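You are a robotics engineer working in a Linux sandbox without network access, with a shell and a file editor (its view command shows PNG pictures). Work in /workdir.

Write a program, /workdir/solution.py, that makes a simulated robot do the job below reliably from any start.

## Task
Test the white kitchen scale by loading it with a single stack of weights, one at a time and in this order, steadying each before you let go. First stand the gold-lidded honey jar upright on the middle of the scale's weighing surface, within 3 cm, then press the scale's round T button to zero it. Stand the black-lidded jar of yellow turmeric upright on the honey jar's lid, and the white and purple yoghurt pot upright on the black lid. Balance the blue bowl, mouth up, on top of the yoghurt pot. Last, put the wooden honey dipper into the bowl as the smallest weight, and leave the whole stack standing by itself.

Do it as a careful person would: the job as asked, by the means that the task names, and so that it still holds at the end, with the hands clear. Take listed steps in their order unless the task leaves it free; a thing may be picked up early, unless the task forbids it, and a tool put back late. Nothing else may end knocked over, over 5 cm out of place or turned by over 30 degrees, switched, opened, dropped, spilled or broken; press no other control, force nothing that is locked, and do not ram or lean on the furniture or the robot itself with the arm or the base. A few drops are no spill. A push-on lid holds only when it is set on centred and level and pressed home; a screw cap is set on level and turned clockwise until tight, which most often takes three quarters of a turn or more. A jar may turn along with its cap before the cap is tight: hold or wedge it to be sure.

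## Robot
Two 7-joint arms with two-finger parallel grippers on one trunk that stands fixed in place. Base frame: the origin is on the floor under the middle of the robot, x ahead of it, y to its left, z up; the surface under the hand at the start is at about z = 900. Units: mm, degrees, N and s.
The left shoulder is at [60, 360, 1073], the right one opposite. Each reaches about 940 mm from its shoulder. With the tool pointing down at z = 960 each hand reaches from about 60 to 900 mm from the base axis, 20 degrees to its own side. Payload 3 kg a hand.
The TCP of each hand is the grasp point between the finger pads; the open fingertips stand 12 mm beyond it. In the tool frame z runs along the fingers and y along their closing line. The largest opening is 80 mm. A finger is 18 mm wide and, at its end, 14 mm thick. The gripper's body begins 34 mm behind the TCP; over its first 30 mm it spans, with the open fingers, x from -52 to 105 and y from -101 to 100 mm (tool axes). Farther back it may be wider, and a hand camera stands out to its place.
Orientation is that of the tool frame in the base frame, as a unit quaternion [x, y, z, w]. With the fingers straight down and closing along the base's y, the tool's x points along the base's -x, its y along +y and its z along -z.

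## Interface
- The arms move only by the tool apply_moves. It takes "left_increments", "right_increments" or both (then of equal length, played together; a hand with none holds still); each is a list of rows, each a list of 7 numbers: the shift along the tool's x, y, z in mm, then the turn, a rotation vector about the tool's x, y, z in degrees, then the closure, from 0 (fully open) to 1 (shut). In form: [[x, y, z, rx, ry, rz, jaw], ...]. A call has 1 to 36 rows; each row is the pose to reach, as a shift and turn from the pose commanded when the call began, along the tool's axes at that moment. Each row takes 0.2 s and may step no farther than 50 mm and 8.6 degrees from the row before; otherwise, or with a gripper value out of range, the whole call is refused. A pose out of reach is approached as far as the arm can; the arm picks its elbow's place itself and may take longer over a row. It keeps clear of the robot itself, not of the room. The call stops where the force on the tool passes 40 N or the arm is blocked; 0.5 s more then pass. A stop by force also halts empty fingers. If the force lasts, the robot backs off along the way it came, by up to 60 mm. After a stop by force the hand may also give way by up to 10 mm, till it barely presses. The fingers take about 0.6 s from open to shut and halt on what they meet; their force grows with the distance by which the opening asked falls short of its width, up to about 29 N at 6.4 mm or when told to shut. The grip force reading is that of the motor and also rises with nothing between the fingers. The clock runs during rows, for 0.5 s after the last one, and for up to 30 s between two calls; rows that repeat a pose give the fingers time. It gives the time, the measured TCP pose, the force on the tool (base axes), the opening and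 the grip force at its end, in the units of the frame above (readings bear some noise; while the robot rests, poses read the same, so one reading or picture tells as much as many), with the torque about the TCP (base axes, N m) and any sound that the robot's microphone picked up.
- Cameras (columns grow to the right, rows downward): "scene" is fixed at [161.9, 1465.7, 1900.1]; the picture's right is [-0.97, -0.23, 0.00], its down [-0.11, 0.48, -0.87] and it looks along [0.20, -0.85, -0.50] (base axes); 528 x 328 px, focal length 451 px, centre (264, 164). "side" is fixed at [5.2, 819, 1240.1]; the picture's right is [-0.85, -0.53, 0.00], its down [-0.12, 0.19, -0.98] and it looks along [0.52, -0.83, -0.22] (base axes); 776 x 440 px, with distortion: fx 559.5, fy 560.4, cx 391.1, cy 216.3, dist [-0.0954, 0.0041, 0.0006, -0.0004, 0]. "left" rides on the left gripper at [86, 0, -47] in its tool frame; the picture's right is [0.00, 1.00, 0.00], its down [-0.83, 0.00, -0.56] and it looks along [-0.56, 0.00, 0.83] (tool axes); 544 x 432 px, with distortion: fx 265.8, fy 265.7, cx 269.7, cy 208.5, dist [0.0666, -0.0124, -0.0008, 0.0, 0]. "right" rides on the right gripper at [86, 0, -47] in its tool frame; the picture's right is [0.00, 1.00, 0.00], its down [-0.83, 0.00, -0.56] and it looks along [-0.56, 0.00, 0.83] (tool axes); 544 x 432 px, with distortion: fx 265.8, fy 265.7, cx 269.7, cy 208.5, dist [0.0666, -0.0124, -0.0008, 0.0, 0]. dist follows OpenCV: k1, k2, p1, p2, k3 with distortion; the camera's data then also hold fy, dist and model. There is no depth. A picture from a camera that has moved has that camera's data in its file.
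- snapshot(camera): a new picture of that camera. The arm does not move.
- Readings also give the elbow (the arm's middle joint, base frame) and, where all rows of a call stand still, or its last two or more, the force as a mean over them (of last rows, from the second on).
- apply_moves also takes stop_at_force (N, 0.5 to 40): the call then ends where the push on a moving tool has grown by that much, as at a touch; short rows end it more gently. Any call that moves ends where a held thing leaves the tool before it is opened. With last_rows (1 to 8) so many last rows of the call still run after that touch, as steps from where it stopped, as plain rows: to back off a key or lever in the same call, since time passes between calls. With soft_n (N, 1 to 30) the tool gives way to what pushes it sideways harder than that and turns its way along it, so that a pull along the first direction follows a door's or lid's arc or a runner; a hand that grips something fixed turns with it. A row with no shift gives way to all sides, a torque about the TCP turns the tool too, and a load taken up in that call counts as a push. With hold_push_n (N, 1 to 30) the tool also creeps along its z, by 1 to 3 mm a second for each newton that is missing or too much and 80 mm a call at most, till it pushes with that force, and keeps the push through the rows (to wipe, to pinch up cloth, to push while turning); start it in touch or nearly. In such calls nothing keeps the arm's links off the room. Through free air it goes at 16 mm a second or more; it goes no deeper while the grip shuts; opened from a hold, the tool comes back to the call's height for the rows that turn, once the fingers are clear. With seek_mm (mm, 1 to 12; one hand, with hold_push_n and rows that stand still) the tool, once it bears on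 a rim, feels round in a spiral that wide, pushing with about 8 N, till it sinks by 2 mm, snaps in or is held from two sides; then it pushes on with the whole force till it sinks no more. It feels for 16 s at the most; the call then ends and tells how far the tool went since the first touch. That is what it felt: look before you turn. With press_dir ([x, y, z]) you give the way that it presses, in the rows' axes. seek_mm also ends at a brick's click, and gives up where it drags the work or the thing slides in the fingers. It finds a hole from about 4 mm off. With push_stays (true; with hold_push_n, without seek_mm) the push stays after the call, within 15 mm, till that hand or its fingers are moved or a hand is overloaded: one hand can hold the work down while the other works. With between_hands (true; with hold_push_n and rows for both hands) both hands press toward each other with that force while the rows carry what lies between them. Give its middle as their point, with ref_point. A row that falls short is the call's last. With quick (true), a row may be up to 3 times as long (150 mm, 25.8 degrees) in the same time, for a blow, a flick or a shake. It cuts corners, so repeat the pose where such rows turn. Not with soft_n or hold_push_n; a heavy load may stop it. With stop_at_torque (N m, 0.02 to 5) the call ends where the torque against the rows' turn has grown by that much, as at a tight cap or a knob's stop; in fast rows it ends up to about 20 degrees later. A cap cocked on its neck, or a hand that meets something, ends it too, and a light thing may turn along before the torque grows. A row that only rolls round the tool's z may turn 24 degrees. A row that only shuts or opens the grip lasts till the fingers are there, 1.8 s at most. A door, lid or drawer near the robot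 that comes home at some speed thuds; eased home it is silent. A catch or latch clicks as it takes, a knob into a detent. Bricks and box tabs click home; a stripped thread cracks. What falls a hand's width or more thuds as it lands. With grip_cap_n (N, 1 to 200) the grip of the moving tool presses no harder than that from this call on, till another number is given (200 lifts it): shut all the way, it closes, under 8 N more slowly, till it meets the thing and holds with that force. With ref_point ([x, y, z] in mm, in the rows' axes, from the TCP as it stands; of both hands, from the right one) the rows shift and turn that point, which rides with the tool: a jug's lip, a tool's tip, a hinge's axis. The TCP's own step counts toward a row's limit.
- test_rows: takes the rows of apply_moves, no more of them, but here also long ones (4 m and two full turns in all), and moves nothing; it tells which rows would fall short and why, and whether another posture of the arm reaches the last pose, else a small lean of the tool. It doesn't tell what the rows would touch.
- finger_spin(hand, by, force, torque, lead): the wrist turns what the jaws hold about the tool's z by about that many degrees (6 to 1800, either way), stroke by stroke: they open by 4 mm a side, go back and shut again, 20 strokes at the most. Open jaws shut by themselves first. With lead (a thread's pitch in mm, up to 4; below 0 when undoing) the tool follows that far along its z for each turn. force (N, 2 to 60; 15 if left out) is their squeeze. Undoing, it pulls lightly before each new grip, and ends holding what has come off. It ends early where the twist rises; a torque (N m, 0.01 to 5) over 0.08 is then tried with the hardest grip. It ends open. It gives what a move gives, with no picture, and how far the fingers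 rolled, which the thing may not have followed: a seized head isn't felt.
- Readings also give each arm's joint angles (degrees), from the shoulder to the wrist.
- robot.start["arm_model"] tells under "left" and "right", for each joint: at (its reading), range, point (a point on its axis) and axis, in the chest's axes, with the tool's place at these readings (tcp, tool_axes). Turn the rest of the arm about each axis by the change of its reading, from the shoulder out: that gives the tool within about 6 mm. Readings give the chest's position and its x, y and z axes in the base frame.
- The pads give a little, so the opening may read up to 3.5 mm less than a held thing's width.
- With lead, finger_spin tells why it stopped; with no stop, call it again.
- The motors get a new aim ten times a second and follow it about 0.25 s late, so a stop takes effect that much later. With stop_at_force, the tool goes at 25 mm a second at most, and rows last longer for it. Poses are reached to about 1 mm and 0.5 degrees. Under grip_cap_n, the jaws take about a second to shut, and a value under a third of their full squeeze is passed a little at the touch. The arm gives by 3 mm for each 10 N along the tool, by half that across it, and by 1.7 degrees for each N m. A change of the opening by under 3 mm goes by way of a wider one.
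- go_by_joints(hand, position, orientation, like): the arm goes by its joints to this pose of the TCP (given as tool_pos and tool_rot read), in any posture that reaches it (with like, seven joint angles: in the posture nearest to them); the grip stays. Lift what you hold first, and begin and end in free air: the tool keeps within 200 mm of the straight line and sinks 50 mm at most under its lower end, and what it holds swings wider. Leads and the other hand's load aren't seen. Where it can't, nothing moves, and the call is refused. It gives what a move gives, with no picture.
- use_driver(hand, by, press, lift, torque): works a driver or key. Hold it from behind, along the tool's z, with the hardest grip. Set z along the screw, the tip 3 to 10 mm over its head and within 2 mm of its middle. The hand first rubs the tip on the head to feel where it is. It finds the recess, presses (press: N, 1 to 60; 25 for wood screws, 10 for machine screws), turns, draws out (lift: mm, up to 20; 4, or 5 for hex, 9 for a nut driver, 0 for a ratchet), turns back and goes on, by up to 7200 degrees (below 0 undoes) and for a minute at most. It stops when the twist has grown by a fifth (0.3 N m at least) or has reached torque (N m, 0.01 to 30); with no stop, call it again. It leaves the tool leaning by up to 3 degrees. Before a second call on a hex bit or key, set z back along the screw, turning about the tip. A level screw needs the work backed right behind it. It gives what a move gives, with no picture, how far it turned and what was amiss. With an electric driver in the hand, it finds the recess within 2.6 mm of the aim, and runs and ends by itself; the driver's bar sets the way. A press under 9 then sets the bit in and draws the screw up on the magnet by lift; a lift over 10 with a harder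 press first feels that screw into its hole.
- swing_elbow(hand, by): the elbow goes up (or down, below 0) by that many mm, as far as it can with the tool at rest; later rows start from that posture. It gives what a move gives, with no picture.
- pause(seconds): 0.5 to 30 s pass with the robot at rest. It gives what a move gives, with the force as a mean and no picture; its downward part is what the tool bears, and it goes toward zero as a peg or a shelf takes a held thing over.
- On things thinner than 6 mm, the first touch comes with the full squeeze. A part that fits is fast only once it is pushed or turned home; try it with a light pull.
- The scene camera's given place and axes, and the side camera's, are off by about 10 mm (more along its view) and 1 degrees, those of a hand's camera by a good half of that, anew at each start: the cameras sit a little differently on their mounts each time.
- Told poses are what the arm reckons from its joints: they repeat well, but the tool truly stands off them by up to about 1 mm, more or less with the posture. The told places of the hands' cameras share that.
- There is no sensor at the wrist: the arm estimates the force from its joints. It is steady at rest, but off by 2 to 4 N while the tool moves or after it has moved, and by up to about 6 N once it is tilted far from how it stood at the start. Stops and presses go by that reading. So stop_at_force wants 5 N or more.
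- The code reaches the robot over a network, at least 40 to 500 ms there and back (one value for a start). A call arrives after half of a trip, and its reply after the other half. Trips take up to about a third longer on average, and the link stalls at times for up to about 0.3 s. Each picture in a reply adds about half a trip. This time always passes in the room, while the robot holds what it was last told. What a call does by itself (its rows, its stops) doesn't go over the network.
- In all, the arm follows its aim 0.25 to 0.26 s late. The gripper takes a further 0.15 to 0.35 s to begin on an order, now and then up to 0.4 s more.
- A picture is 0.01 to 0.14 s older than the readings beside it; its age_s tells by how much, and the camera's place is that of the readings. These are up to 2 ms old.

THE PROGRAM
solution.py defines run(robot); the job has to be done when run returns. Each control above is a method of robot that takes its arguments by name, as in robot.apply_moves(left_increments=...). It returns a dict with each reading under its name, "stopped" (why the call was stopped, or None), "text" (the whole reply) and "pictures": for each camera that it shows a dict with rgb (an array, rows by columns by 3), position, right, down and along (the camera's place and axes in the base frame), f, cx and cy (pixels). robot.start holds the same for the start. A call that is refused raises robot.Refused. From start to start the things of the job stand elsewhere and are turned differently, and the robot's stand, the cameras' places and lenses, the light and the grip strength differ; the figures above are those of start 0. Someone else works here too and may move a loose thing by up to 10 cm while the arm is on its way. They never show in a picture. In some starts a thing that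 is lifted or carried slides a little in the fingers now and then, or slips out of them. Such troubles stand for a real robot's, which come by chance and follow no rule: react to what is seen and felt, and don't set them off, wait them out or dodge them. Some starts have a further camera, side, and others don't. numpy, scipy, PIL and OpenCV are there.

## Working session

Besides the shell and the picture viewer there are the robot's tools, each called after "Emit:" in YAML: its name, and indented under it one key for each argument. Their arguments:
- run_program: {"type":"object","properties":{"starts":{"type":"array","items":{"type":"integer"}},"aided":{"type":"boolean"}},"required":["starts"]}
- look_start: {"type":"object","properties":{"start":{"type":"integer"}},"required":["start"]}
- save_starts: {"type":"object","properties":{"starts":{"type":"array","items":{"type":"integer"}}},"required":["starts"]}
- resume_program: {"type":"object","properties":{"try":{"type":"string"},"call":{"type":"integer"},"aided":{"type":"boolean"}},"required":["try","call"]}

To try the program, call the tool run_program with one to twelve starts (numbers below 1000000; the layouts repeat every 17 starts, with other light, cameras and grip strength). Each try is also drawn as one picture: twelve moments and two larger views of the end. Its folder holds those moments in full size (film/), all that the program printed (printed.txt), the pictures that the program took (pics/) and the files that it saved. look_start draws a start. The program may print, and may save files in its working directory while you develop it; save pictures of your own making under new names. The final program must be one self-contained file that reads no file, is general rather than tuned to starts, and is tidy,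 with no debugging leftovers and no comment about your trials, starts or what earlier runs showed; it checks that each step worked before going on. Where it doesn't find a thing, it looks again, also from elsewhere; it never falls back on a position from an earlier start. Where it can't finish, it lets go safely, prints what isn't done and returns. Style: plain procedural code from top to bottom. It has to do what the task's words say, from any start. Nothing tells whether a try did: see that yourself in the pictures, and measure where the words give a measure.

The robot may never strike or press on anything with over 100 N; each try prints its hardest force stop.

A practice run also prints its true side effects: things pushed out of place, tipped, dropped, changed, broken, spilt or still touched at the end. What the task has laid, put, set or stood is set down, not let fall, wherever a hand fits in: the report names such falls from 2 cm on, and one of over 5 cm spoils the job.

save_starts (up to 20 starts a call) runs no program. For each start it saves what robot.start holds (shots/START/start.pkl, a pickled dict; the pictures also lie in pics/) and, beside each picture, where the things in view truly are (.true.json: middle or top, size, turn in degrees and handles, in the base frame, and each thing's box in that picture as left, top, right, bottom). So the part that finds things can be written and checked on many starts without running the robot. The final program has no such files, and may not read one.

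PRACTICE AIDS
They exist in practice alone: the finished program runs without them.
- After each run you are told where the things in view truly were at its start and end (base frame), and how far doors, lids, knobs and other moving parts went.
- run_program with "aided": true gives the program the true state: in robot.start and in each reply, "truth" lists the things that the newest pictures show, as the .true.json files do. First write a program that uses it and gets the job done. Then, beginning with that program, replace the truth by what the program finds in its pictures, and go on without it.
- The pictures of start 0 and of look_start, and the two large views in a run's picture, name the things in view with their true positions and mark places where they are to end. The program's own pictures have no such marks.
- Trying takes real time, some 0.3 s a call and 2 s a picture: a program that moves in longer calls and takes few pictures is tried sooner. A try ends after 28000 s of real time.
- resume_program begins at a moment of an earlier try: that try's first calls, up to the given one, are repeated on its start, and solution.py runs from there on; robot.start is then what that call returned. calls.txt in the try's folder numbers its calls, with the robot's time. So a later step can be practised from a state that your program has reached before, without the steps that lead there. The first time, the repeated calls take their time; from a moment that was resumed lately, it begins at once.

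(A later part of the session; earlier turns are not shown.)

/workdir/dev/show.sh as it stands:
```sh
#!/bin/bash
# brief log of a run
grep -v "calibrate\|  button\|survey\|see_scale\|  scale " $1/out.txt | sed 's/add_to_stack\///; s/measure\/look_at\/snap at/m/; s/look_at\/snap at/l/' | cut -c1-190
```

```bash
cd /workdir; dev/show.sh runs/022_start120 | sed -n '/slipped/,/bowl/p' | cut -c1-150 | head -90
```

```text
the turmeric jar slipped out of the fingers
[94] stack_on/give_up_load/let_go/grip left [ 618.5  196.2 1121.7] w 79.7 F [-3.0, -0.5, -1.2]  
[98] snap #27 left count_stack/m [ 552.8   28.  1223.1]
      turmeric jar 0.19 [ 496.3   39.4 1106.5]  err [-134.7  -38.6] tilt 90
[101] snap #28 left count_stack/m [ 524.4   62.5 1230.2]
      turmeric jar 0.23 [ 538.5   49.9 1106.5]  err [-92.5 -28.1] tilt 90
[104] snap #29 left count_stack/m [ 549.9   28.4 1134.1]
      honey jar 0.95 [ 490.4   51.1 1017. ]  err [1.4 2.1]
[107] snap #30 left search/m [ 683.3  187.4 1105.8]
      turmeric jar 0.32 [736.6 189.4 989.5]  err [105.6 111.4] tilt 90
      lying turmeric jar 0.63 [631.3  67.7 932. ] -84 err [  0.3 -10.3] tilt 90
[111] snap #31 left search/m [ 708.1   49.1 1063.9]
      turmeric jar 0.51 [629.3  90.7 989.5]  err [-1.7 12.7] tilt 90
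      lying turmeric jar 0.47 [633.7  70.4 932. ] -82 err [ 2.7 -7.6] tilt 90
[115] snap #32 left search/m [ 705.5   73.9 1121.4]
      turmeric jar 0.59 [627.2  95.8 989.5]  err [-3.8 17.8] tilt 90
      lying turmeric jar 0.73 [631.6  73.6 932. ] -84 err [ 0.6 -4.4] tilt 90
[119] snap #33 left search/m [ 707.9   55.1 1063. ]
      turmeric jar 0.51 [631.   91.8 989.5]  err [-0.  13.8] tilt 90
      lying turmeric jar 0.54 [632.3  70.4 932. ] -84 err [ 1.3 -7.6] tilt 90
[123] snap #34 left search/m [ 708.2   74.9 1121. ]
      turmeric jar 0.58 [629.1  95.9 989.5]  err [-1.9 17.9] tilt 90
      lying turmeric jar 0.72 [631.8  72.8 932. ] -84 err [ 0.8 -5.2] tilt 90
[126] snap #35 left locate/search/l [ 681.4  187.2 1156.2]
      turmeric jar 0.48 [707.6  -5.3 989.5]  err [ 76.6 -83.3] tilt 90
      lying turmeric jar 0.63 [631.6  71.3 932. ] -84 err [ 0.6 -6.7] tilt 90
[129] snap #36 left search/m [ 707.8   53.2 1121. ]
      turmeric jar 0.57 [626.8  91.8 989.5]  err [-4.2 13.8] tilt 90
      lying turmeric jar 0.65 [633.4  69.8 932. ] -82 err [ 2.4 -8.2] tilt 90
[132] snap #37 left search/m [ 665.2   88.1 1114. ]
      turmeric jar 0.39 [626.4  64.7 989.5]  err [ -4.6 -13.3] tilt 90
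      lying turmeric jar 0.63 [632.1  80.9 932. ] -83 err [1.1 2.9] tilt 90
      turmeric jar 0.48 [707.6  -5.3 989.5]  err [ 76.6 -83.3] tilt 90
      lying turmeric jar 0.34 [656.2  82.6 932. ] -49 err [25.2  4.6] tilt 90
[136] snap #38 right search/m [ 716.5   -3.8 1115.9]
      turmeric jar 0.44 [757.7  -2.3 989.5]  err [126.7 -80.3] tilt 90
      lying turmeric jar 0.15 [742.7  55.4 932. ] -139 err [111.7 -22.6] tilt 90
[139] snap #39 right search/m [ 715.7   -8.9 1116.5]
      turmeric jar 0.49 [746.9 -17.6 989.5]  err [115.9 -95.6] tilt 90
      lying turmeric jar 0.21 [742.   60.4 932. ] -139 err [111.  -17.6] tilt 90
[143] snap #40 left locate/search/l [ 668.3  278.9 1248.5]
      turmeric jar 0.47 [807.6  30.9 989.5]  err [176.6 -47.1] tilt 90
      lying turmeric jar 0.64 [632.6  67.9 932. ] -82 err [  1.6 -10.1] tilt 90
[146] snap #41 left search/m [ 669.2   60.2 1113.3]
      turmeric jar 0.52 [617.1  92.8 989.5]  err [-13.9  14.8] tilt 90
      lying turmeric jar 0.75 [632.   78.8 932. ] -83 err [1.  0.8] tilt 90
the turmeric jar lies on its side; standing it up
[151] stand_up/take/grip left [632.7  78.7 932.2] w 53.6 F [1.2, 1.6, -2.3]  
[159] stand_up/touch_down/glide left [627.5 116.  982.2] w 53.6 F [-0.8, 0.3, -4.7] touch 
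[160] stand_up/let_go/grip left [627.5 116.  982.2] w 79.6 F [-1.1, 0.2, -4.3]  
[164] measure/look_at/choose/park right [ 349.2 -399.1 1291. ] w 79.2 F [2.3, 2.4, -1.2]  
[167] snap #42 left search/m [ 704.8   99.7 1121.1]
      turmeric jar 0.81 [628.8 116.4 989.5]  err [0.8 1.4]
      lying turmeric jar 0.00 [627.6 116.3 932. ] -0 err [-0.4  1.3]
[171] snap #43 left stack_on/take/still_there/snap at [ 628.   116.5 1029.8]
      turmeric jar 0.57 [621.  118.1 989.5]  err [-7.   3.1]
no grip on the turmeric jar; looking again
[175] snap #44 left search/m [ 706.2  100.5 1120.3]
      turmeric jar 0.81 [628.8 116.3 989.5]  err [0.8 1.3]
      lying turmeric jar 0.00 [628.8 116.4 932. ] -0 err [0.8 1.4]
[179] snap #45 left stack_on/take/still_there/snap at [ 628.6  117.1 1028.7]
      turmeric jar 0.97 [628.5 116.8 989.5]  err [0.5 1.8]
[181] stack_on/take/grip left [628.8 115.7 980.6] w 52.5 F [-1.7, 2.6, -1.4]  
[185] stack_on/set_down/touch_down/glide left [ 490.6   51.3 1097.8] w 52.5 F [-1.1, 0.9, -2.8] touch 
[188] stack_on/let_go/grip left [ 490.6   51.4 1097.8] w 79.6 F [-0.8, 0.5, -1.5]  
[192] snap #46 left count_stack/m [ 552.2   31.3 1223.2]
      turmeric jar 0.92 [ 491.4   52.1 1106.5]  err [1.4 1.1]
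the turmeric jar stands 1.4 mm off centre
[195] snap #47 left search/m [ 437.   267.1 1085.1]
      yoghurt pot 0.97 [371.7 286.2 967.5]  err [2.7 0.2]
      lying yoghurt pot 0.44 [349.8 261.7 934. ] -107 err [-19.2 -24.3]
[199] snap #48 left stack_on/take/still_there/snap at [ 370.9  286.5 1007.9]
      yoghurt pot 0.00 [367.7 289.  967.5]  err [-24.3 -79. ]
no grip on the yoghurt pot; looking again
[203] snap #49 left search/m [ 436.5  277.8 1082.9]
      yoghurt pot 0.97 [393.3 370.6 967.5]  err [1.3 2.6]
      lying yoghurt pot 0.47 [376.2 356.9 934. ] -107 err [-15.8 -11.1]
[206] snap #50 left search/m [ 457.2  372.2 1084.2]
      yoghurt pot 0.97 [394.  369.9 967.5]  err [2.  1.9]
      lying yoghurt pot 0.43 [395.7 397.7 934. ] 62 err [ 3.7 29.7]
[210] snap #51 left stack_on/take/still_there/snap at [ 394.   370.  1007.3]
      yoghurt pot 0.97 [394.  369.5 967.5]  err [2.  1.5]
[212] stack_on/take/grip left [394.3 369.3 952.9] w 62.7 F [-0.7, 0.4, -3.8]  
[216] stack_on/set_down/touch_down/glide left [ 491.5   51.8 1159.9] w 62.7 F [-1.8, 3.0, -1.4] touch 
[219] stack_on/let_go/grip left [ 490.8   52.  1159.9] w 79.7 F [-2.8, 3.1, -1.0]  
[223] snap #52 left count_stack/m [ 565.9   28.2 1306.2]
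      yoghurt pot 0.96 [ 491.4   53.9 1174. ]  err [3.4 1.9]
the yoghurt pot stands 1.8 mm off centre
[227] snap #53 right search/m [ 605.4 -163.5 1174.2]
      bowl 0.87 [ 549.3 -183.7  968. ]  err [-0.7 -0.7]
```

View /workdir/runs/022_start120/film.png

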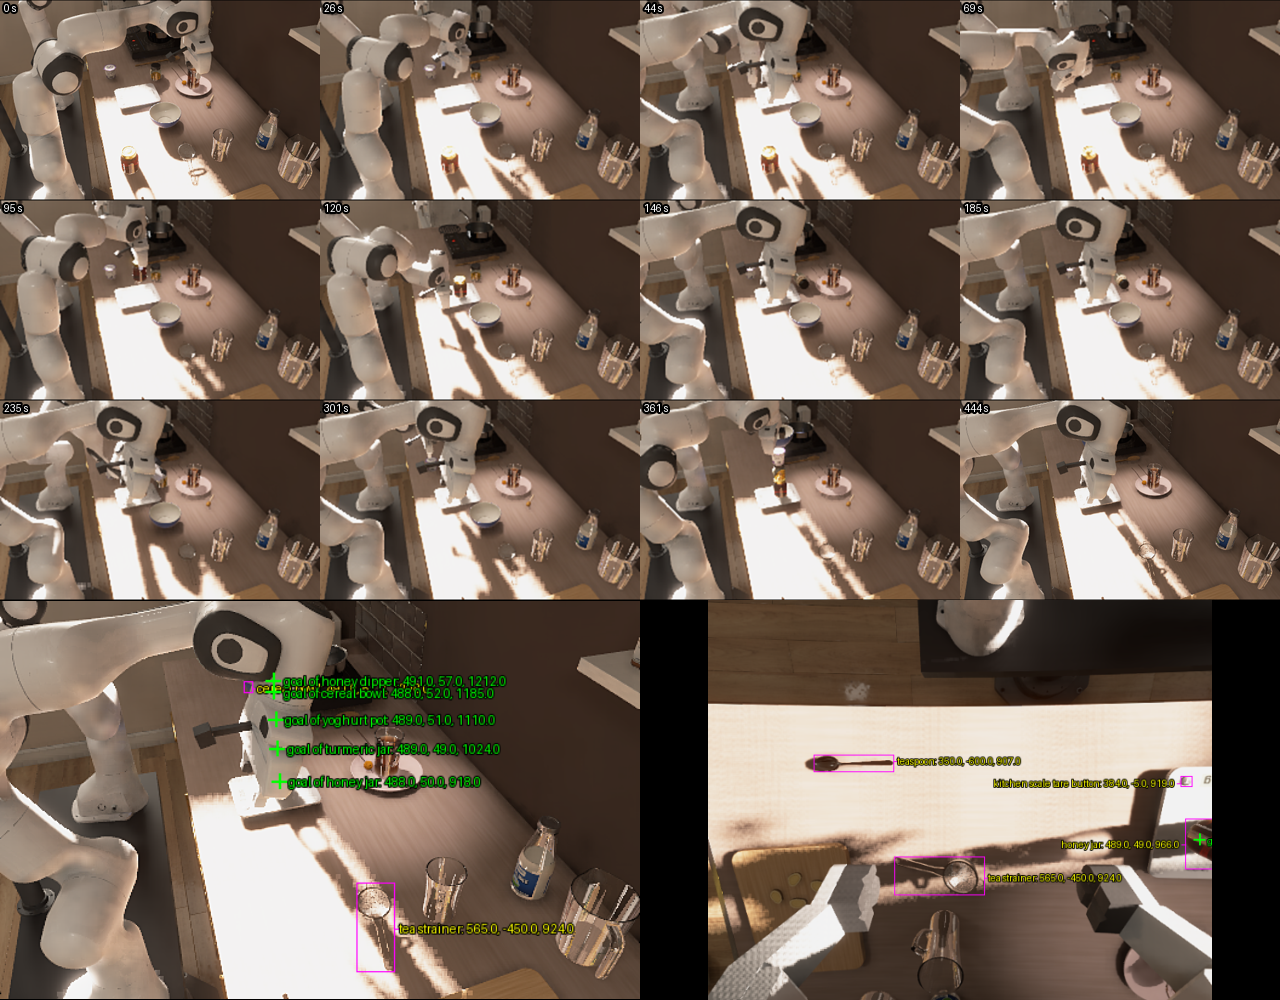

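```bash
cd /workdir; wc -l dev/main.py; sed -n 1,330p dev/main.py
```

```text
945 dev/main.py
"""Loads the kitchen scale with one stack: honey jar, (zero), turmeric jar, yoghurt pot, bowl, honey dipper.

Things are found in the hand cameras' pictures by outline and colour. Units are mm, degrees and N.
A pose is [x, y, z, yaw, pitch, roll] of the TCP in the base frame; with all angles 0 the fingers point
down and the hand camera is on the robot's side. Points in a level plane are complex numbers, x + iy.
"""
from types import SimpleNamespace

import cv2
import numpy as np
from scipy.optimize import least_squares
from scipy.spatial.transform import Rotation

TABLE = 900.0
PAN = TABLE + 18            # height of the weighing surface
CRUISE = TABLE + 170        # the TCP travels no lower than this
REACH = 710                 # the farthest that the wrist's centre is taken from the shoulder
SIDE = {'left': 1, 'right': -1}
OTHER = {'left': 'right', 'right': 'left'}
CAMERA = np.array([86.0, 0.0, -47.0])
POINT_DOWN = Rotation.from_quat([0, 1, 0, 0])
UP = np.array([0, 0, 1.0, 0, 0, 0])

# depth: of the grip under the top; width: what the fingers then span; leeway: allowed distance from its goal
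THINGS = {
    'honey jar': SimpleNamespace(height=99, radius=35, depth=10, width=59, leeway=18),
    'turmeric jar': SimpleNamespace(height=89.5, radius=32, depth=10, width=53, leeway=8),
    'yoghurt pot': SimpleNamespace(height=67.5, radius=34, depth=15, width=63, leeway=7),
    'bowl': SimpleNamespace(height=68, radius=75, depth=19, width=11, leeway=12),
    'dipper': SimpleNamespace(height=11, radius=20),
}
STACK = ['honey jar', 'turmeric jar', 'yoghurt pot', 'bowl']
BUTTON_TO_PAN = 104 + 55j   # in the scale's own axes
BUTTON_TO_DISPLAY = 55j
TRIES = 8


# ---------------------------------------------------------------- what the things look like from above

def circle(radius, count=48):
    """An outline: points and their normals."""
    normals = np.exp(2j * np.pi * np.arange(count) / count)
    return radius * normals, normals


def lines(*ends):
    """An outline of straight pieces."""
    points = [np.linspace(a, b, 2 + int(abs(b - a) / 5)) for a, b in ends]
    normals = [np.full(len(p), 1j * (b - a) / abs(b - a)) for p, (a, b) in zip(points, ends)]
    return np.concatenate(points), np.concatenate(normals)


def mirrored(*ends):
    """An outline of straight pieces and their mirror images across the x axis."""
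    return lines(*ends, *np.conj(ends))


def band(inner, outer):
    return np.concatenate([circle(r, 13)[0] * np.exp(1j * r) for r in np.linspace(inner, outer, 3)])


def patch(x0, x1, y0, y1):
    return (np.linspace(x0, x1, 6)[:, None] + 1j * np.linspace(y0, y1, 4)).ravel()


# A look is an outline, the step in which its turn is sought (0 if round), and colour tests.
# A test is: a map, an area, an area whose mean is taken off, the value that fails, the value that passes.
# The first test must not depend on the turn. A lying thing is placed by a point on its axis, 7 mm from its top.
DIPPER_OUTLINE = mirrored((-86 + 5j, -26 + 5j), (-15 + 8j, -6 + 12j), (-6 + 12j, 6 + 12j), (6 + 12j, 15 + 7j))
DIPPER_HEAD = ('yellow', band(3, 9), band(24, 30), 0.06, 0.14)
DIPPER_HANDLE = patch(-80, -35, -2, 2)
LID_SIDE, JAR_NECK, POT_FOOT = patch(-4, 5, -21, 21), patch(-30, -16, -18, 18), patch(-66, -52, -14, 14)
LOOKS = {
    'button': (circle(9), 0, [
        ('light', band(12, 16), band(4, 7), 0.1, 0.25),
        ('yellow', band(4, 7), None, 0.28, 0.18),
        ('red', band(12, 16), None, 0.22, 0.14)]),
    'scale': (lines((-4 - 30j, 176 - 30j), (-4 + 140j, 176 + 140j), (-24 - 10j, -24 + 120j), (196 - 10j, 196 + 120j),
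                    (-12 + 25j, -12 + 85j), (12 + 25j, 12 + 85j), (-10 + 25j, 10 + 25j), (-10 + 85j, 10 + 85j)), 2, [
        ('light', band(12, 16), band(4, 7), 0.0, 0.1),
        ('light', patch(18, 30, 30, 80), patch(-7, 7, 38, 72), 0.0, 0.08)]),
    'honey jar': (circle(29.5), 0, [
        ('yellow', band(8, 24), None, 0.2, 0.32),
        ('yellow', band(8, 24), band(38, 46), 0.05, 0.15)]),
    'turmeric jar': (circle(27), 0, [
        ('light', band(31, 42), band(8, 23), 0.03, 0.3),
        ('yellow', band(8, 23), None, 0.28, 0.2),
        ('red', band(8, 23), None, 0.37, 0.25)]),
    'yoghurt pot': (circle(32.5), 0, [
        ('purple', band(29, 33), band(38, 44), 0.03, 0.1),
        ('purple', band(29, 33), None, -0.04, 0.04)]),
    'bowl': (circle(74, 96), 0, [
        ('red', band(20, 60), None, 0.22, 0.15),
        ('yellow', band(20, 60), None, 0.3, 0.2)]),
    'dipper': (DIPPER_OUTLINE, 6, [
        DIPPER_HEAD,
        ('yellow', band(3, 9), DIPPER_HANDLE, 0.03, 0.1),
        ('light', DIPPER_HANDLE, patch(-80, -35, 8, 12), -0.02, 0.08),
        ('light', DIPPER_HANDLE, patch(-80, -35, -12, -8), -0.02, 0.08)]),
    'dipper in bowl': (DIPPER_OUTLINE, 6, [DIPPER_HEAD]),
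    'lying honey jar': (mirrored((-85 + 35.5j, -34 + 35.5j), (-28 + 34j, -18 + 28j), (-4 + 29j, 6 + 29j),
                                 (9 + 3j, 8.5 + 24j), (-6 + 3j, -6 + 22j)), 5, [
        ('yellow', band(1, 5), band(34, 42), 0.08, 0.18),
        ('yellow', LID_SIDE, JAR_NECK, 0.08, 0.2),
        ('light', LID_SIDE, JAR_NECK, 0.0, 0.2)]),
    'lying turmeric jar': (mirrored((-74 + 32j, -32 + 32j), (-28 + 31j, -19 + 25j), (-3 + 27j, 7 + 27j),
                                    (10 + 3j, 9 + 23j)), 5, [
        ('light', band(32, 40), band(1, 5), 0.1, 0.3),
        ('yellow', patch(-78, -56, -20, 20), LID_SIDE, 0.07, 0.15),
        ('light', patch(14, 20, -20, 20), LID_SIDE, 0.1, 0.3)]),
    'lying yoghurt pot': (mirrored((-56 + 26j, 4 + 33j), (7.5 + 3j, 7 + 28j), (-5 + 3j, -5 + 24j),
                                   (-64 + 3j, -62 + 18j)), 5, [
        ('white', band(1, 5), band(36, 44), 0.15, 0.35),
        ('purple', POT_FOOT, patch(12, 20, -14, 14), 0.06, 0.13),
        ('purple', POT_FOOT, patch(-1, 5, -20, 20), 0.01, 0.045)]),
}


# ---------------------------------------------------------------- finding a look in a picture

def flat(point):
    return complex(point[0], point[1])


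def point_at(xy, z):
    return np.array([xy.real, xy.imag, z])


def towards(degrees):
    return np.exp(1j * np.radians(degrees))


def to_pixels(pic, points):
    x, y, depth = np.moveaxis((points - pic['position']) @ pic['axes'], -1, 0)
    x, y = x / np.maximum(depth, 1e-3), y / np.maximum(depth, 1e-3)
    r2 = np.minimum(x * x + y * y, 4.0)
    k1, k2, p1, p2, k3 = pic.get('dist', np.zeros(5))
    gain = 1 + r2 * (k1 + r2 * (k2 + r2 * k3))
    u = x * gain + 2 * p1 * x * y + p2 * (r2 + 2 * x * x)
    v = y * gain + 2 * p2 * x * y + p1 * (r2 + 2 * y * y)
    return np.stack([pic['f'] * u + pic['cx'], pic.get('fy', pic['f']) * v + pic['cy']], -1)


def remounted(pic, mount):
    """The picture with its camera shifted and turned, in its own axes, by the six numbers of mount."""
    return dict(pic, position=pic['position'] + pic['axes'] @ mount[:3],
                axes=pic['axes'] @ Rotation.from_rotvec(np.radians(mount[3:])).as_matrix())


def top_view(pic, centre, half, step):
    """Maps of colour and edge direction on the level plane through centre."""
    span = np.arange(-half, half + step, step)
    points = np.stack(np.broadcast_arrays(centre[0] + span[None, :], centre[1] + span[:, None], centre[2]), -1)
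    pixels = to_pixels(pic, points).astype(np.float32)
    blur = max(0.6, 0.5 * step * pic['f'] / np.linalg.norm(centre - pic['position']))
    rgb = cv2.GaussianBlur(pic['rgb'].astype(np.float32), (0, 0), blur)
    rgb = cv2.remap(rgb, pixels, None, cv2.INTER_LINEAR, borderMode=cv2.BORDER_REPLICATE)
    (r, g, b), full = cv2.split(rgb), rgb.max(2) + 12
    view = {'corner': flat(points[0, 0]), 'step': step, 'light': np.log(rgb.mean(2) + 12),
            'yellow': (np.minimum(r, g) - b) / full, 'purple': (b - g) / full, 'red': (r - g) / full}
    view['white'] = view['light'] + 3 * view['purple']
    edge, strength = 0, 0.015 ** 2
    for name, weight in (('light', 1), ('yellow', 2), ('red', 2)):
        smooth = weight / 8 * cv2.GaussianBlur(view[name], (0, 0), 0.8)
        slope = cv2.Sobel(smooth, -1, 1, 0) + 1j * cv2.Sobel(smooth, -1, 0, 1)
        edge, strength = edge + slope ** 2, strength + abs(slope) ** 2
    edge = edge / strength * cv2.remap(pic['clear'], pixels, None, cv2.INTER_NEAREST)
    view['edge cos'], view['edge sin'] = edge.real.astype(np.float32), edge.imag.astype(np.float32)
    return view


def sample(view, name, places):
    """One of the view's maps at a two-dimensional array of places."""
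    at = ((places - view['corner']) / view['step']).astype(np.complex64)
    values = np.empty(at.shape, np.float32)
    for first in range(0, len(at), 20000):
        part = at[first:first + 20000]
        values[first:first + 20000] = cv2.remap(view[name], part.real.copy(), part.imag.copy(), cv2.INTER_LINEAR)
    return values


def colour_fit(view, tests, at, turn):
    """Those of the places `at` that may pass the tests, and how well they do."""
    fit = np.ones(len(at))
    for name, area, less, fails, passes in tests:
        value = sample(view, name, at[:, None] + turn * area).mean(1)
        if less is not None:
            value -= sample(view, name, at[:, None] + turn * less).mean(1)
        fit = fit * np.clip((value - fails) / (passes - fails), 0, 1)
        at, fit = at[fit > 0.4], fit[fit > 0.4]
    return at, fit


def outline_fit(view, outline, at, turn):
    places, wanted = at[:, None] + turn * outline[0], (turn * outline[1]) ** 2
    return (sample(view, 'edge cos', places) * wanted.real + sample(view, 'edge sin', places) * wanted.imag).mean(1)


def grid(centre, radius, step):
    span = step * np.arange(-int(radius / step), int(radius / step) + 1)
    offsets = (span[:, None] + 1j * span).ravel()
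    return centre + offsets[abs(offsets) <= radius]


def match(pic, look, centre, radius, skip=()):
    """The best fit of a look within radius of centre, at its height: score (up to 1), point and heading."""
    outline, turn_step, tests = LOOKS[look]
    size = abs(outline[0]).max() + 25
    view = top_view(pic, centre, radius + size, 2)
    places = grid(flat(centre), radius, 2)
    for place in skip:
        places = places[abs(places - place) > 25]
    places, _ = colour_fit(view, tests[:1], places, 1)
    score, best, best_turn = 0.0, flat(centre), 1
    for turn in towards(np.arange(0, 360, turn_step or 360)):
        at, colour = colour_fit(view, tests[::-1], places, turn)
        scores = colour * outline_fit(view, outline, at, turn)
        if scores.max(initial=0) > score:
            score, best, best_turn = scores.max(), at[scores.argmax()], turn

    view = top_view(pic, point_at(best, centre[2]), size, 1)
    at, turns = grid(best, 5, 0.5), best_turn * towards(np.arange(-turn_step, turn_step + 1))
    fine = np.array([outline_fit(view, outline, at, turn) for turn in turns])
    weights = np.maximum(fine - 0.85 * fine.max(), 0) + 1e-12
    return SimpleNamespace(look=look, score=score, point=point_at(np.average(at, weights=weights.sum(0)), centre[2]),
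                           heading=np.angle(turns @ weights.sum(1), deg=True))


# ---------------------------------------------------------------- moving

def shoulder(hand):
    return 60 + 360j * SIDE[hand]


def bearing(hand, point):
    return np.angle(flat(point) - shoulder(hand), deg=True)


def wound(angle, near):
    return near + (angle - near + 180) % 360 - 180


def mid_yaw(hand, point):
    """The yaw at which the wrist is in the middle of its range."""
    return bearing(hand, point) - 45 * SIDE[hand]


def make_pose(hand, point, yaw, pitch=0, roll=0):
    return np.array([*point, wound(yaw, mid_yaw(hand, point)), pitch, roll])


def turn_of(pose):
    return Rotation.from_euler('ZYX', pose[3:], degrees=True) * POINT_DOWN


def backed(pose, distance):
    """The pose drawn back along the fingers."""
    return np.r_[pose[:3] - turn_of(pose).apply([0, 0, distance]), pose[3:]]


def pose_now(job, hand):
    turn = Rotation.from_quat(job.now[hand + '_tool_rot']) * POINT_DOWN.inv()
    yaw, pitch, roll = turn.as_euler('ZYX', degrees=True)
    job.yaw[hand] = wound(yaw, job.yaw[hand])
    return np.array([*job.now[hand + '_tool_pos'], job.yaw[hand], pitch, roll])


def stretch(hand, pose):
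    """How far the wrist's centre is from the shoulder at this pose."""
    fingers = turn_of(pose).apply([0, 0, 1])
    arm = pose[:3] - 207 * fingers - point_at(shoulder(hand), 1073)
    along = arm @ fingers
    return np.hypot(np.linalg.norm(arm - along * fingers) - 88, along)


def within_range(hand, poses):
    return all(stretch(hand, pose) < REACH + 1 and abs(pose[3] - mid_yaw(hand, pose)) < 170 for pose in poses)


def path_between(hand, start, goal):
    """Poses along the straight line, drawn in toward the shoulder where the arm would be stretched."""
    path = np.linspace(start, goal, 13)
    for pose in path[1:]:
        for _ in range(12):
            excess = stretch(hand, pose) - REACH
            if excess > 0.5:
                pose[:3] -= point_at(excess * towards(bearing(hand, pose)), 0)
    return path


def rows_for(job, hand, poses):
    now = pose_now(job, hand)
    back, spin, rows = turn_of(now).inv(), np.zeros(3), []
    for pose in poses:
        short = np.degrees((back * turn_of(pose)).as_rotvec())
        long = short * (1 - 360 / max(np.linalg.norm(short), 1e-9))
        spin = min(short, long, key=lambda way: np.linalg.norm(way - spin))
        rows.append([*back.apply(pose[:3] - now[:3]), *spin, job.jaw[hand]])
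    return {hand + '_increments': np.array(rows, float).tolist()}


def glide(job, hand, goal, speed=35, slack=5, **options):
    """Moves to goal, easing in and out, at speed mm a row. Tells whether it came within slack."""
    for _ in range(8):
        path = path_between(hand, pose_now(job, hand), goal)
        steps = np.diff(path, axis=0)
        steps = np.maximum(np.linalg.norm(steps[:, :3], axis=1), 5 * np.linalg.norm(steps[:, 3:], axis=1))
        run_up = np.r_[0, np.cumsum(steps + 1e-6)]
        length = min(run_up[-1], 26 * speed, 700)
        time = np.linspace(0, 1, 3 + int(1.25 * length / speed))
        pace = np.cumsum(np.minimum(0.2, np.minimum(time[1:], 1 - time[:-1])))
        poses = np.array([np.interp(length * pace / pace[-1], run_up, part) for part in path.T]).T
        job.now = job.robot.apply_moves(**rows_for(job, hand, poses), **options)
        if job.now['stopped'] or length == run_up[-1]:
            break
    miss = goal - pose_now(job, hand)
    return not job.now['stopped'] and max(np.linalg.norm(miss[:3]), 2 * np.linalg.norm(miss[3:])) < slack


def grip(job, hand, closure):
    job.jaw[hand] = closure
    job.now = job.robot.apply_moves(**{hand + '_increments': [[0, 0, 0, 0, 0, 0, closure]]})
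    return job.now[hand + '_gripper_width']


def holding(job, hand):
    return job.jaw[hand] == 1 and job.now[hand + '_gripper_width'] > 3


def gaps(job, hand, pose, besides=()):
```

```bash
cd /workdir; sed -n 330,660p dev/main.py
```

```text
def gaps(job, hand, pose, besides=()):
    """How far the hand and arm at this pose stay from each known thing, both taken as simple solids."""
    balls = np.array([(0, 47, 3, 11), (0, -47, 3, 11), (0, 60, -22, 14), (0, -60, -22, 14), (-25, 0, -62, 30),
                      *[(0, y, -62, 30) for y in (-75, -38, 0, 38, 75)], (78, 0, -62, 36), (0, 0, -130, 55),
                      (0, 0, -215, 70)], float)
    centres = pose[:3] + turn_of(pose).apply(balls[:, :3])
    forearm = np.linspace(centres[-1], point_at(shoulder(hand), centres[-1, 2]), 9)[1:5]
    centres, radii = np.vstack([centres, forearm]), np.r_[balls[:, 3], np.full(4, 70)]
    return np.array([1e3] + [
        (np.hypot(np.maximum(np.linalg.norm(centres[:, :2] - top[:2], axis=1) - THINGS[name].radius, 0),
                  np.maximum(centres[:, 2] - top[2], 0)) - radii).min()
        for name, top in job.tops.items() if name not in besides])


def route(job, hand, start, goal, floor=CRUISE):
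    """The poses to pass, up, across and down: no lower than floor, and over the stack if it is in the way."""
    for height in (floor, max([floor] + [top[2] + 50 for top in job.tops.values()])):
        rise, sink = (path_between(hand, pose, pose + UP * max(0, height - pose[2]))[-1] for pose in (start, goal))
        if min(gaps(job, hand, pose).min() for pose in path_between(hand, rise, sink)) > 25:
            break
    return [rise] * int(start[2] < height - 2) + [sink] * int(goal[2] < height - 2) + [goal]


def travel(job, hand, goal, floor=CRUISE, speed=35):
    """Goes to goal by a clear route. Tells whether it arrived."""
    job.hand = hand
    *vias, goal = route(job, hand, pose_now(job, hand), goal, floor)
    return all(glide(job, hand, via, speed, slack=25) for via in vias) and glide(job, hand, goal, speed)


def twisted(job, hand):
    """Whether the first and third joints have wound up against each other, which costs reach."""
    joints = job.now[hand + '_joint angles']
    return abs(joints[0] - joints[2]) > 130


def park(job, hand):
    """Takes the open hand up and aside. An arm that is twisted or doesn't get there goes by its joints."""
    job.jaw[hand] = 0
    rest = make_pose(hand, (350, 400 * SIDE[hand], 1290), 0, 20)
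    if np.linalg.norm(pose_now(job, hand) - rest) > 30:
        travel(job, hand, rest)
    astray = np.linalg.norm(pose_now(job, hand) - rest) > 30
    if astray or twisted(job, hand):
        try:
            job.now = job.robot.go_by_joints(hand=hand, position=rest[:3].tolist(), like=[0, -30, 0, 115, 0, 115, 0],
                                             orientation=turn_of(rest).as_quat().tolist())
            job.yaw[hand] = 0
        except job.robot.Refused:
            if astray:
                raise RuntimeError(f'the {hand} arm could not be parked') from None


def in_reach(job, hand, poses):
    path = [pose_now(job, hand)]
    for pose in route(job, hand, path[0], poses[0]) + list(poses[1:]):
        far = np.linalg.norm(pose[3:] - path[-1][3:]) > 40
        path += list(path_between(hand, path[-1], pose)[2::2]) if far else [pose]
    try:
        return 'every row is in reach' in job.robot.test_rows(**rows_for(job, hand, path[1:]))['text']
    except job.robot.Refused:
        return False


def choose(job, plans, point, besides=()):
    """The hand and poses of the best plan that is clear and in reach, or None.

    plans(hand) lists (cost, poses). The hand on the point's side is asked first; the other one is parked.
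    """
    leftward = point[1] - (job.pan.imag if job.pan else 0) + 30 * SIDE[job.hand]
    for hand in sorted(SIDE, key=lambda name: -leftward * SIDE[name]):
        rated = []
        for cost, poses in plans(hand):
            if within_range(hand, poses):
                room = np.min([gaps(job, hand, pose, besides) for pose in poses], axis=0)
                failed = sum(np.linalg.norm(pose - poses[0]) < 25 for pose in job.failed)
                if room.min() > 0:
                    rated.append((cost + 300 * failed + (np.maximum(35 - room, 0) ** 2).sum(), poses))
        if rated:
            park(job, OTHER[hand])
            if twisted(job, hand):
                park(job, hand)
        for _, poses in sorted(rated, key=lambda plan: plan[0])[:24]:
            if in_reach(job, hand, poses):
                return hand, poses
    return None


# ---------------------------------------------------------------- looking

def snap(job, hand):
    """A picture of the hand's camera, with the mount corrected and the fingers masked."""
    pic = dict(job.robot.snapshot(camera=hand)['pictures'][hand], hand=hand)
    pic['axes'] = np.array([pic['right'], pic['down'], pic['along']], float).T
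    pic = remounted(pic, job.mount[hand])
    pic['clear'] = np.ones(pic['rgb'].shape[:2], np.uint8)
    pose, half = pose_now(job, hand), job.now[hand + '_gripper_width'] / 2
    for side in (-1, 1):
        finger = [(x, side * (half + y), z) for z, ys in ((13, (-2, 16)), (-10, (-2, 20)), (-40, (8, 42)))
                  for x in (-11, 11) for y in ys]
        corners = to_pixels(pic, pose[:3] + turn_of(pose).apply(finger))
        cv2.fillConvexPoly(pic['clear'], cv2.convexHull(corners.astype(np.int32)), 0)
    return pic


def camera_pose(hand, eye, yaw, pitch):
    """The pose that brings the hand's camera to the point eye."""
    return make_pose(hand, eye - turn_of([0, 0, 0, yaw, pitch, 0]).apply(CAMERA), yaw, pitch)


def look_at(job, point, distance, swing=0):
    """A picture of the point from about that distance, or None.

    It is taken from straight above where the arm can; with a swing, at a slant from that side, against glare.
    """
    def plans(hand):
        for rank, (pitch, slant) in enumerate(((20, 0), (8, 0), (10, 12), (0, 24), (-12, 36), (-20, 48))):
            for further in (0, 50, 110, 180):
                yaw = bearing(hand, point) / 2 + swing * SIDE[hand]
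                back = (distance + further) * towards(slant)
                pose = camera_pose(hand, point + point_at(-back.imag * towards(yaw), back.real), yaw, pitch)
                if pose[2] > CRUISE - 20:
                    yield 60 * rank + further + 300 * (swing != 0 and slant == 0), [pose]

    plan = choose(job, plans, point)
    if plan is None:
        return None
    hand, (pose,) = plan
    job.jaw[hand] = 0
    travel(job, hand, pose)
    return snap(job, hand)


def support(job, xy):
    """The height of the surface at xy: the scale's top or the table."""
    local = (xy - job.pan) / job.scale_turn if job.pan else np.inf
    return PAN if -128 < local.real < 92 and abs(local.imag) < 85 else TABLE


def lying(look):
    return look.startswith('lying ')


def level(look):
    """How high a look's outline lies over the surface under the thing."""
    if look == 'button':
        return PAN + 2 - TABLE
    return THINGS[look.removeprefix('lying ')].radius if lying(look) else THINGS[look].height


def best_match(pic, looks, xy, radius, ground, skip):
    """The best fit of any of the looks; a lying one has to fit a little better."""
    matches = [match(pic, look, point_at(xy, ground + level(look)), radius, skip) for look in looks]
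    for found in matches:
        found.score -= 0.06 * lying(found.look)
    return max(matches, key=lambda found: found.score)


def measure(job, looks, xy, radius, ground=None):
    """Looks closely near xy, till a thing is seen well where it was expected. Gives the match, or None."""
    swings, look = [0, 40], looks[0]
    for _ in range(5):
        under = ground or (TABLE if look == 'button' else support(job, xy))
        distance = 280 if look == 'bowl' and not ground else 190
        pic = look_at(job, point_at(xy, under + level(look)), distance, swings[0])
        found = pic and best_match(pic, looks, xy, radius, under, job.ruled_out)
        if found and found.score > 0.5 and abs(flat(found.point) - xy) > 15:
            xy, look = flat(found.point), found.look
        elif found and found.score > 0.62:
            return found
        elif swings.pop(0):
            break
    return None


def search(job, looks, hint=None):
    """Yields closely measured matches: round the hint first, then from all over the table."""
    stands = [(x + 1j * y, 420) for x in (430, 680) for y in (-280, 280)]
    stands += [(x + 1j * y, 280) for x in (400, 600, 800) for y in (0, -250, 250)]
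    if hint is not None:
        found = measure(job, looks, hint, 130)
        if found:
            yield found
        stands = [(hint, 330)] + sorted(stands, key=lambda stand: abs(stand[0] - hint) - 2 * stand[1])
    for xy, distance in stands:
        pic = look_at(job, point_at(xy, TABLE), distance)
        skip = list(job.ruled_out)
        for _ in range(2 if pic else 0):
            seen = best_match(pic, looks, xy, 0.9 * distance, TABLE, skip)
            if seen.score < 0.45:
                break
            skip.append(flat(seen.point))
            found = measure(job, looks, skip[-1], 70)
            if found:
                yield found


def locate(job, name):
    """Finds a thing that is not on the stack, standing or lying."""
    looks = [look for look in (name, 'lying ' + name) if look in LOOKS]
    found = next(search(job, looks, flat(job.tops[name]) if name in job.tops else None), None)
    if found is None:
        raise RuntimeError(f'the {name} was not found')
    job.tops[name] = found.point
    return found


def survey(job):
    """Notes roughly where the things are. Gives the likeliest place of the scale's button."""
    best = {}
    for hand, side in SIDE.items():
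        for x, pitch in ((430, 25), (560, 12)):
            travel(job, hand, make_pose(hand, (x, 300 * side, 1295), 0, pitch))
            pic = snap(job, hand)
            for look in ('button', *THINGS):
                seen = match(pic, look, np.array([x + 80, 220 * side, TABLE + level(look)]), 380)
                if seen.score > (best[look].score if look in best else 0.55):
                    best[look] = seen
        park(job, hand)
    job.tops = {name: best[name].point for name in THINGS if name in best}
    return flat(best['button'].point) if 'button' in best else None


def calibrate(job, hand, button):
    """Finds how the hand's camera really sits on its mount, from views of the button from all round."""
    side = SIDE[hand]
    park(job, OTHER[hand])
    pics, pixels = [], []
    for x, y, z, yaw, pitch in ((15, 185, 375, 0, 25), (5, -10, 260, -70, 20), (-15, 90, 235, -10, 0),
                                (-105, 20, 200, -10, 0), (-85, 5, 245, 60, 20), (95, 80, 380, 40, 30),
                                (0, 0, 230, 0, 25), (-60, 110, 300, -45, 15), (40, 30, 280, 75, 15)):
        travel(job, hand, camera_pose(hand, button + (x, y * side, z), yaw * side, pitch))
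        pic = snap(job, hand)
        seen = match(pic, 'button', button, 35)
        if seen.score > 0.6:
            pics.append(pic)
            pixels.append(to_pixels(pic, seen.point))
        if len(pics) == 6:
            break
    if len(pics) < 4:
        return None

    def misses(guess):
        seen = [to_pixels(remounted(pic, guess[:6]), guess[6:]) - pixel for pic, pixel in zip(pics, pixels)]
        return np.r_[2 * np.ravel(seen), guess[:6] / (5, 5, 9, 0.5, 0.5, 0.5), guess[8] - button[2]]

    fit = least_squares(misses, np.r_[np.zeros(6), button], loss='soft_l1')
    if np.median(abs(fit.fun[:2 * len(pics)])) > 2:
        return None
    job.mount[hand] = job.mount[hand] + fit.x[:6]
    return np.r_[fit.x[6:8], button[2]]


def see_scale(job, xy):
    """Measures the scale whose button is near xy. Gives the picture, or None if it isn't there."""
    for swing in (0, 40, -40):
        button = point_at(xy, PAN + 2)
        pic = look_at(job, button, 260, swing)
        button = pic and match(pic, 'button', button, 120)
        scale = button and match(pic, 'scale', point_at(flat(button.point), PAN), 4)
        if scale and button.score > 0.5 and scale.score > 0.5:
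            job.button, job.scale_turn = flat(button.point), towards(scale.heading)
            job.pan = job.button + job.scale_turn * BUTTON_TO_PAN
            return pic
    return None


def find_scale(job, hint):
    """Finds the scale, and calibrates both hand cameras on its button."""
    for found in search(job, ['button'], hint):
        if see_scale(job, flat(found.point)):
            button = point_at(job.button, PAN + 2)
            for hand in SIDE:
                button = button if button is None else calibrate(job, hand, button)
            if button is not None and see_scale(job, flat(button)):
                return
    raise RuntimeError('the scale was not found')


def shows_zero(job, pic):
    """Whether the writing on the display is as short as '0 g'."""
    middle = job.button + job.scale_turn * BUTTON_TO_DISPLAY
    across = np.arange(-26, 27)
    view = top_view(pic, point_at(middle, PAN), 40, 1)
    light = sample(view, 'light', middle + job.scale_turn * (np.arange(-8, 9)[:, None] + 1j * across))
    ink = np.percentile(light, 80) - light.min(0)
    return np.ptp(across[ink >= 0.45 * ink.max()]) < 37


# ---------------------------------------------------------------- handling

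def still_there(job, hand, found):
    """Whether the hovering hand sees the thing where it was. A lying one can't be judged from there."""
    if lying(found.look):
        return True
    seen = match(snap(job, hand), found.look, found.point, 14)
    return seen.score > 0.45 and np.linalg.norm(seen.point - found.point) < 6


def take(job, name, found, hand, hover, grasp, closure, width):
    """Hovers over the thing and grips it. Tells whether it is held."""
    job.jaw[hand] = closure
    if travel(job, hand, hover) and still_there(job, hand, found):
        if glide(job, hand, grasp, 12, stop_at_force=15) and abs(grip(job, hand, 1) - width) < 6:
            return True
        let_go(job, hand, closure)
    print(f'no grip on the {name}; looking again')
    job.failed.append(hover)
    if sum(np.linalg.norm(pose[:2] - hover[:2]) < 10 for pose in job.failed) > 3:
        job.ruled_out.append(flat(found.point))
    return False


def let_go(job, hand, closure):
    grip(job, hand, closure)
    glide(job, hand, backed(pose_now(job, hand), 55), 12)


def touch_down(job, hand, pose, past=7, force=5):
    """Lowers the hand to pose and at most `past` mm on. Tells whether it touched; an early touch has to repeat."""
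    last = np.inf
    for _ in range(6):
        glide(job, hand, pose - past * UP, 3, stop_at_force=force)
        z = pose_now(job, hand)[2]
        if not job.now['stopped'] or z < pose[2] + 2.5 or last - z < 1.5:
            break
        last = z
    return bool(job.now['stopped'])


def set_down(job, name, hand, pose, floor):
```

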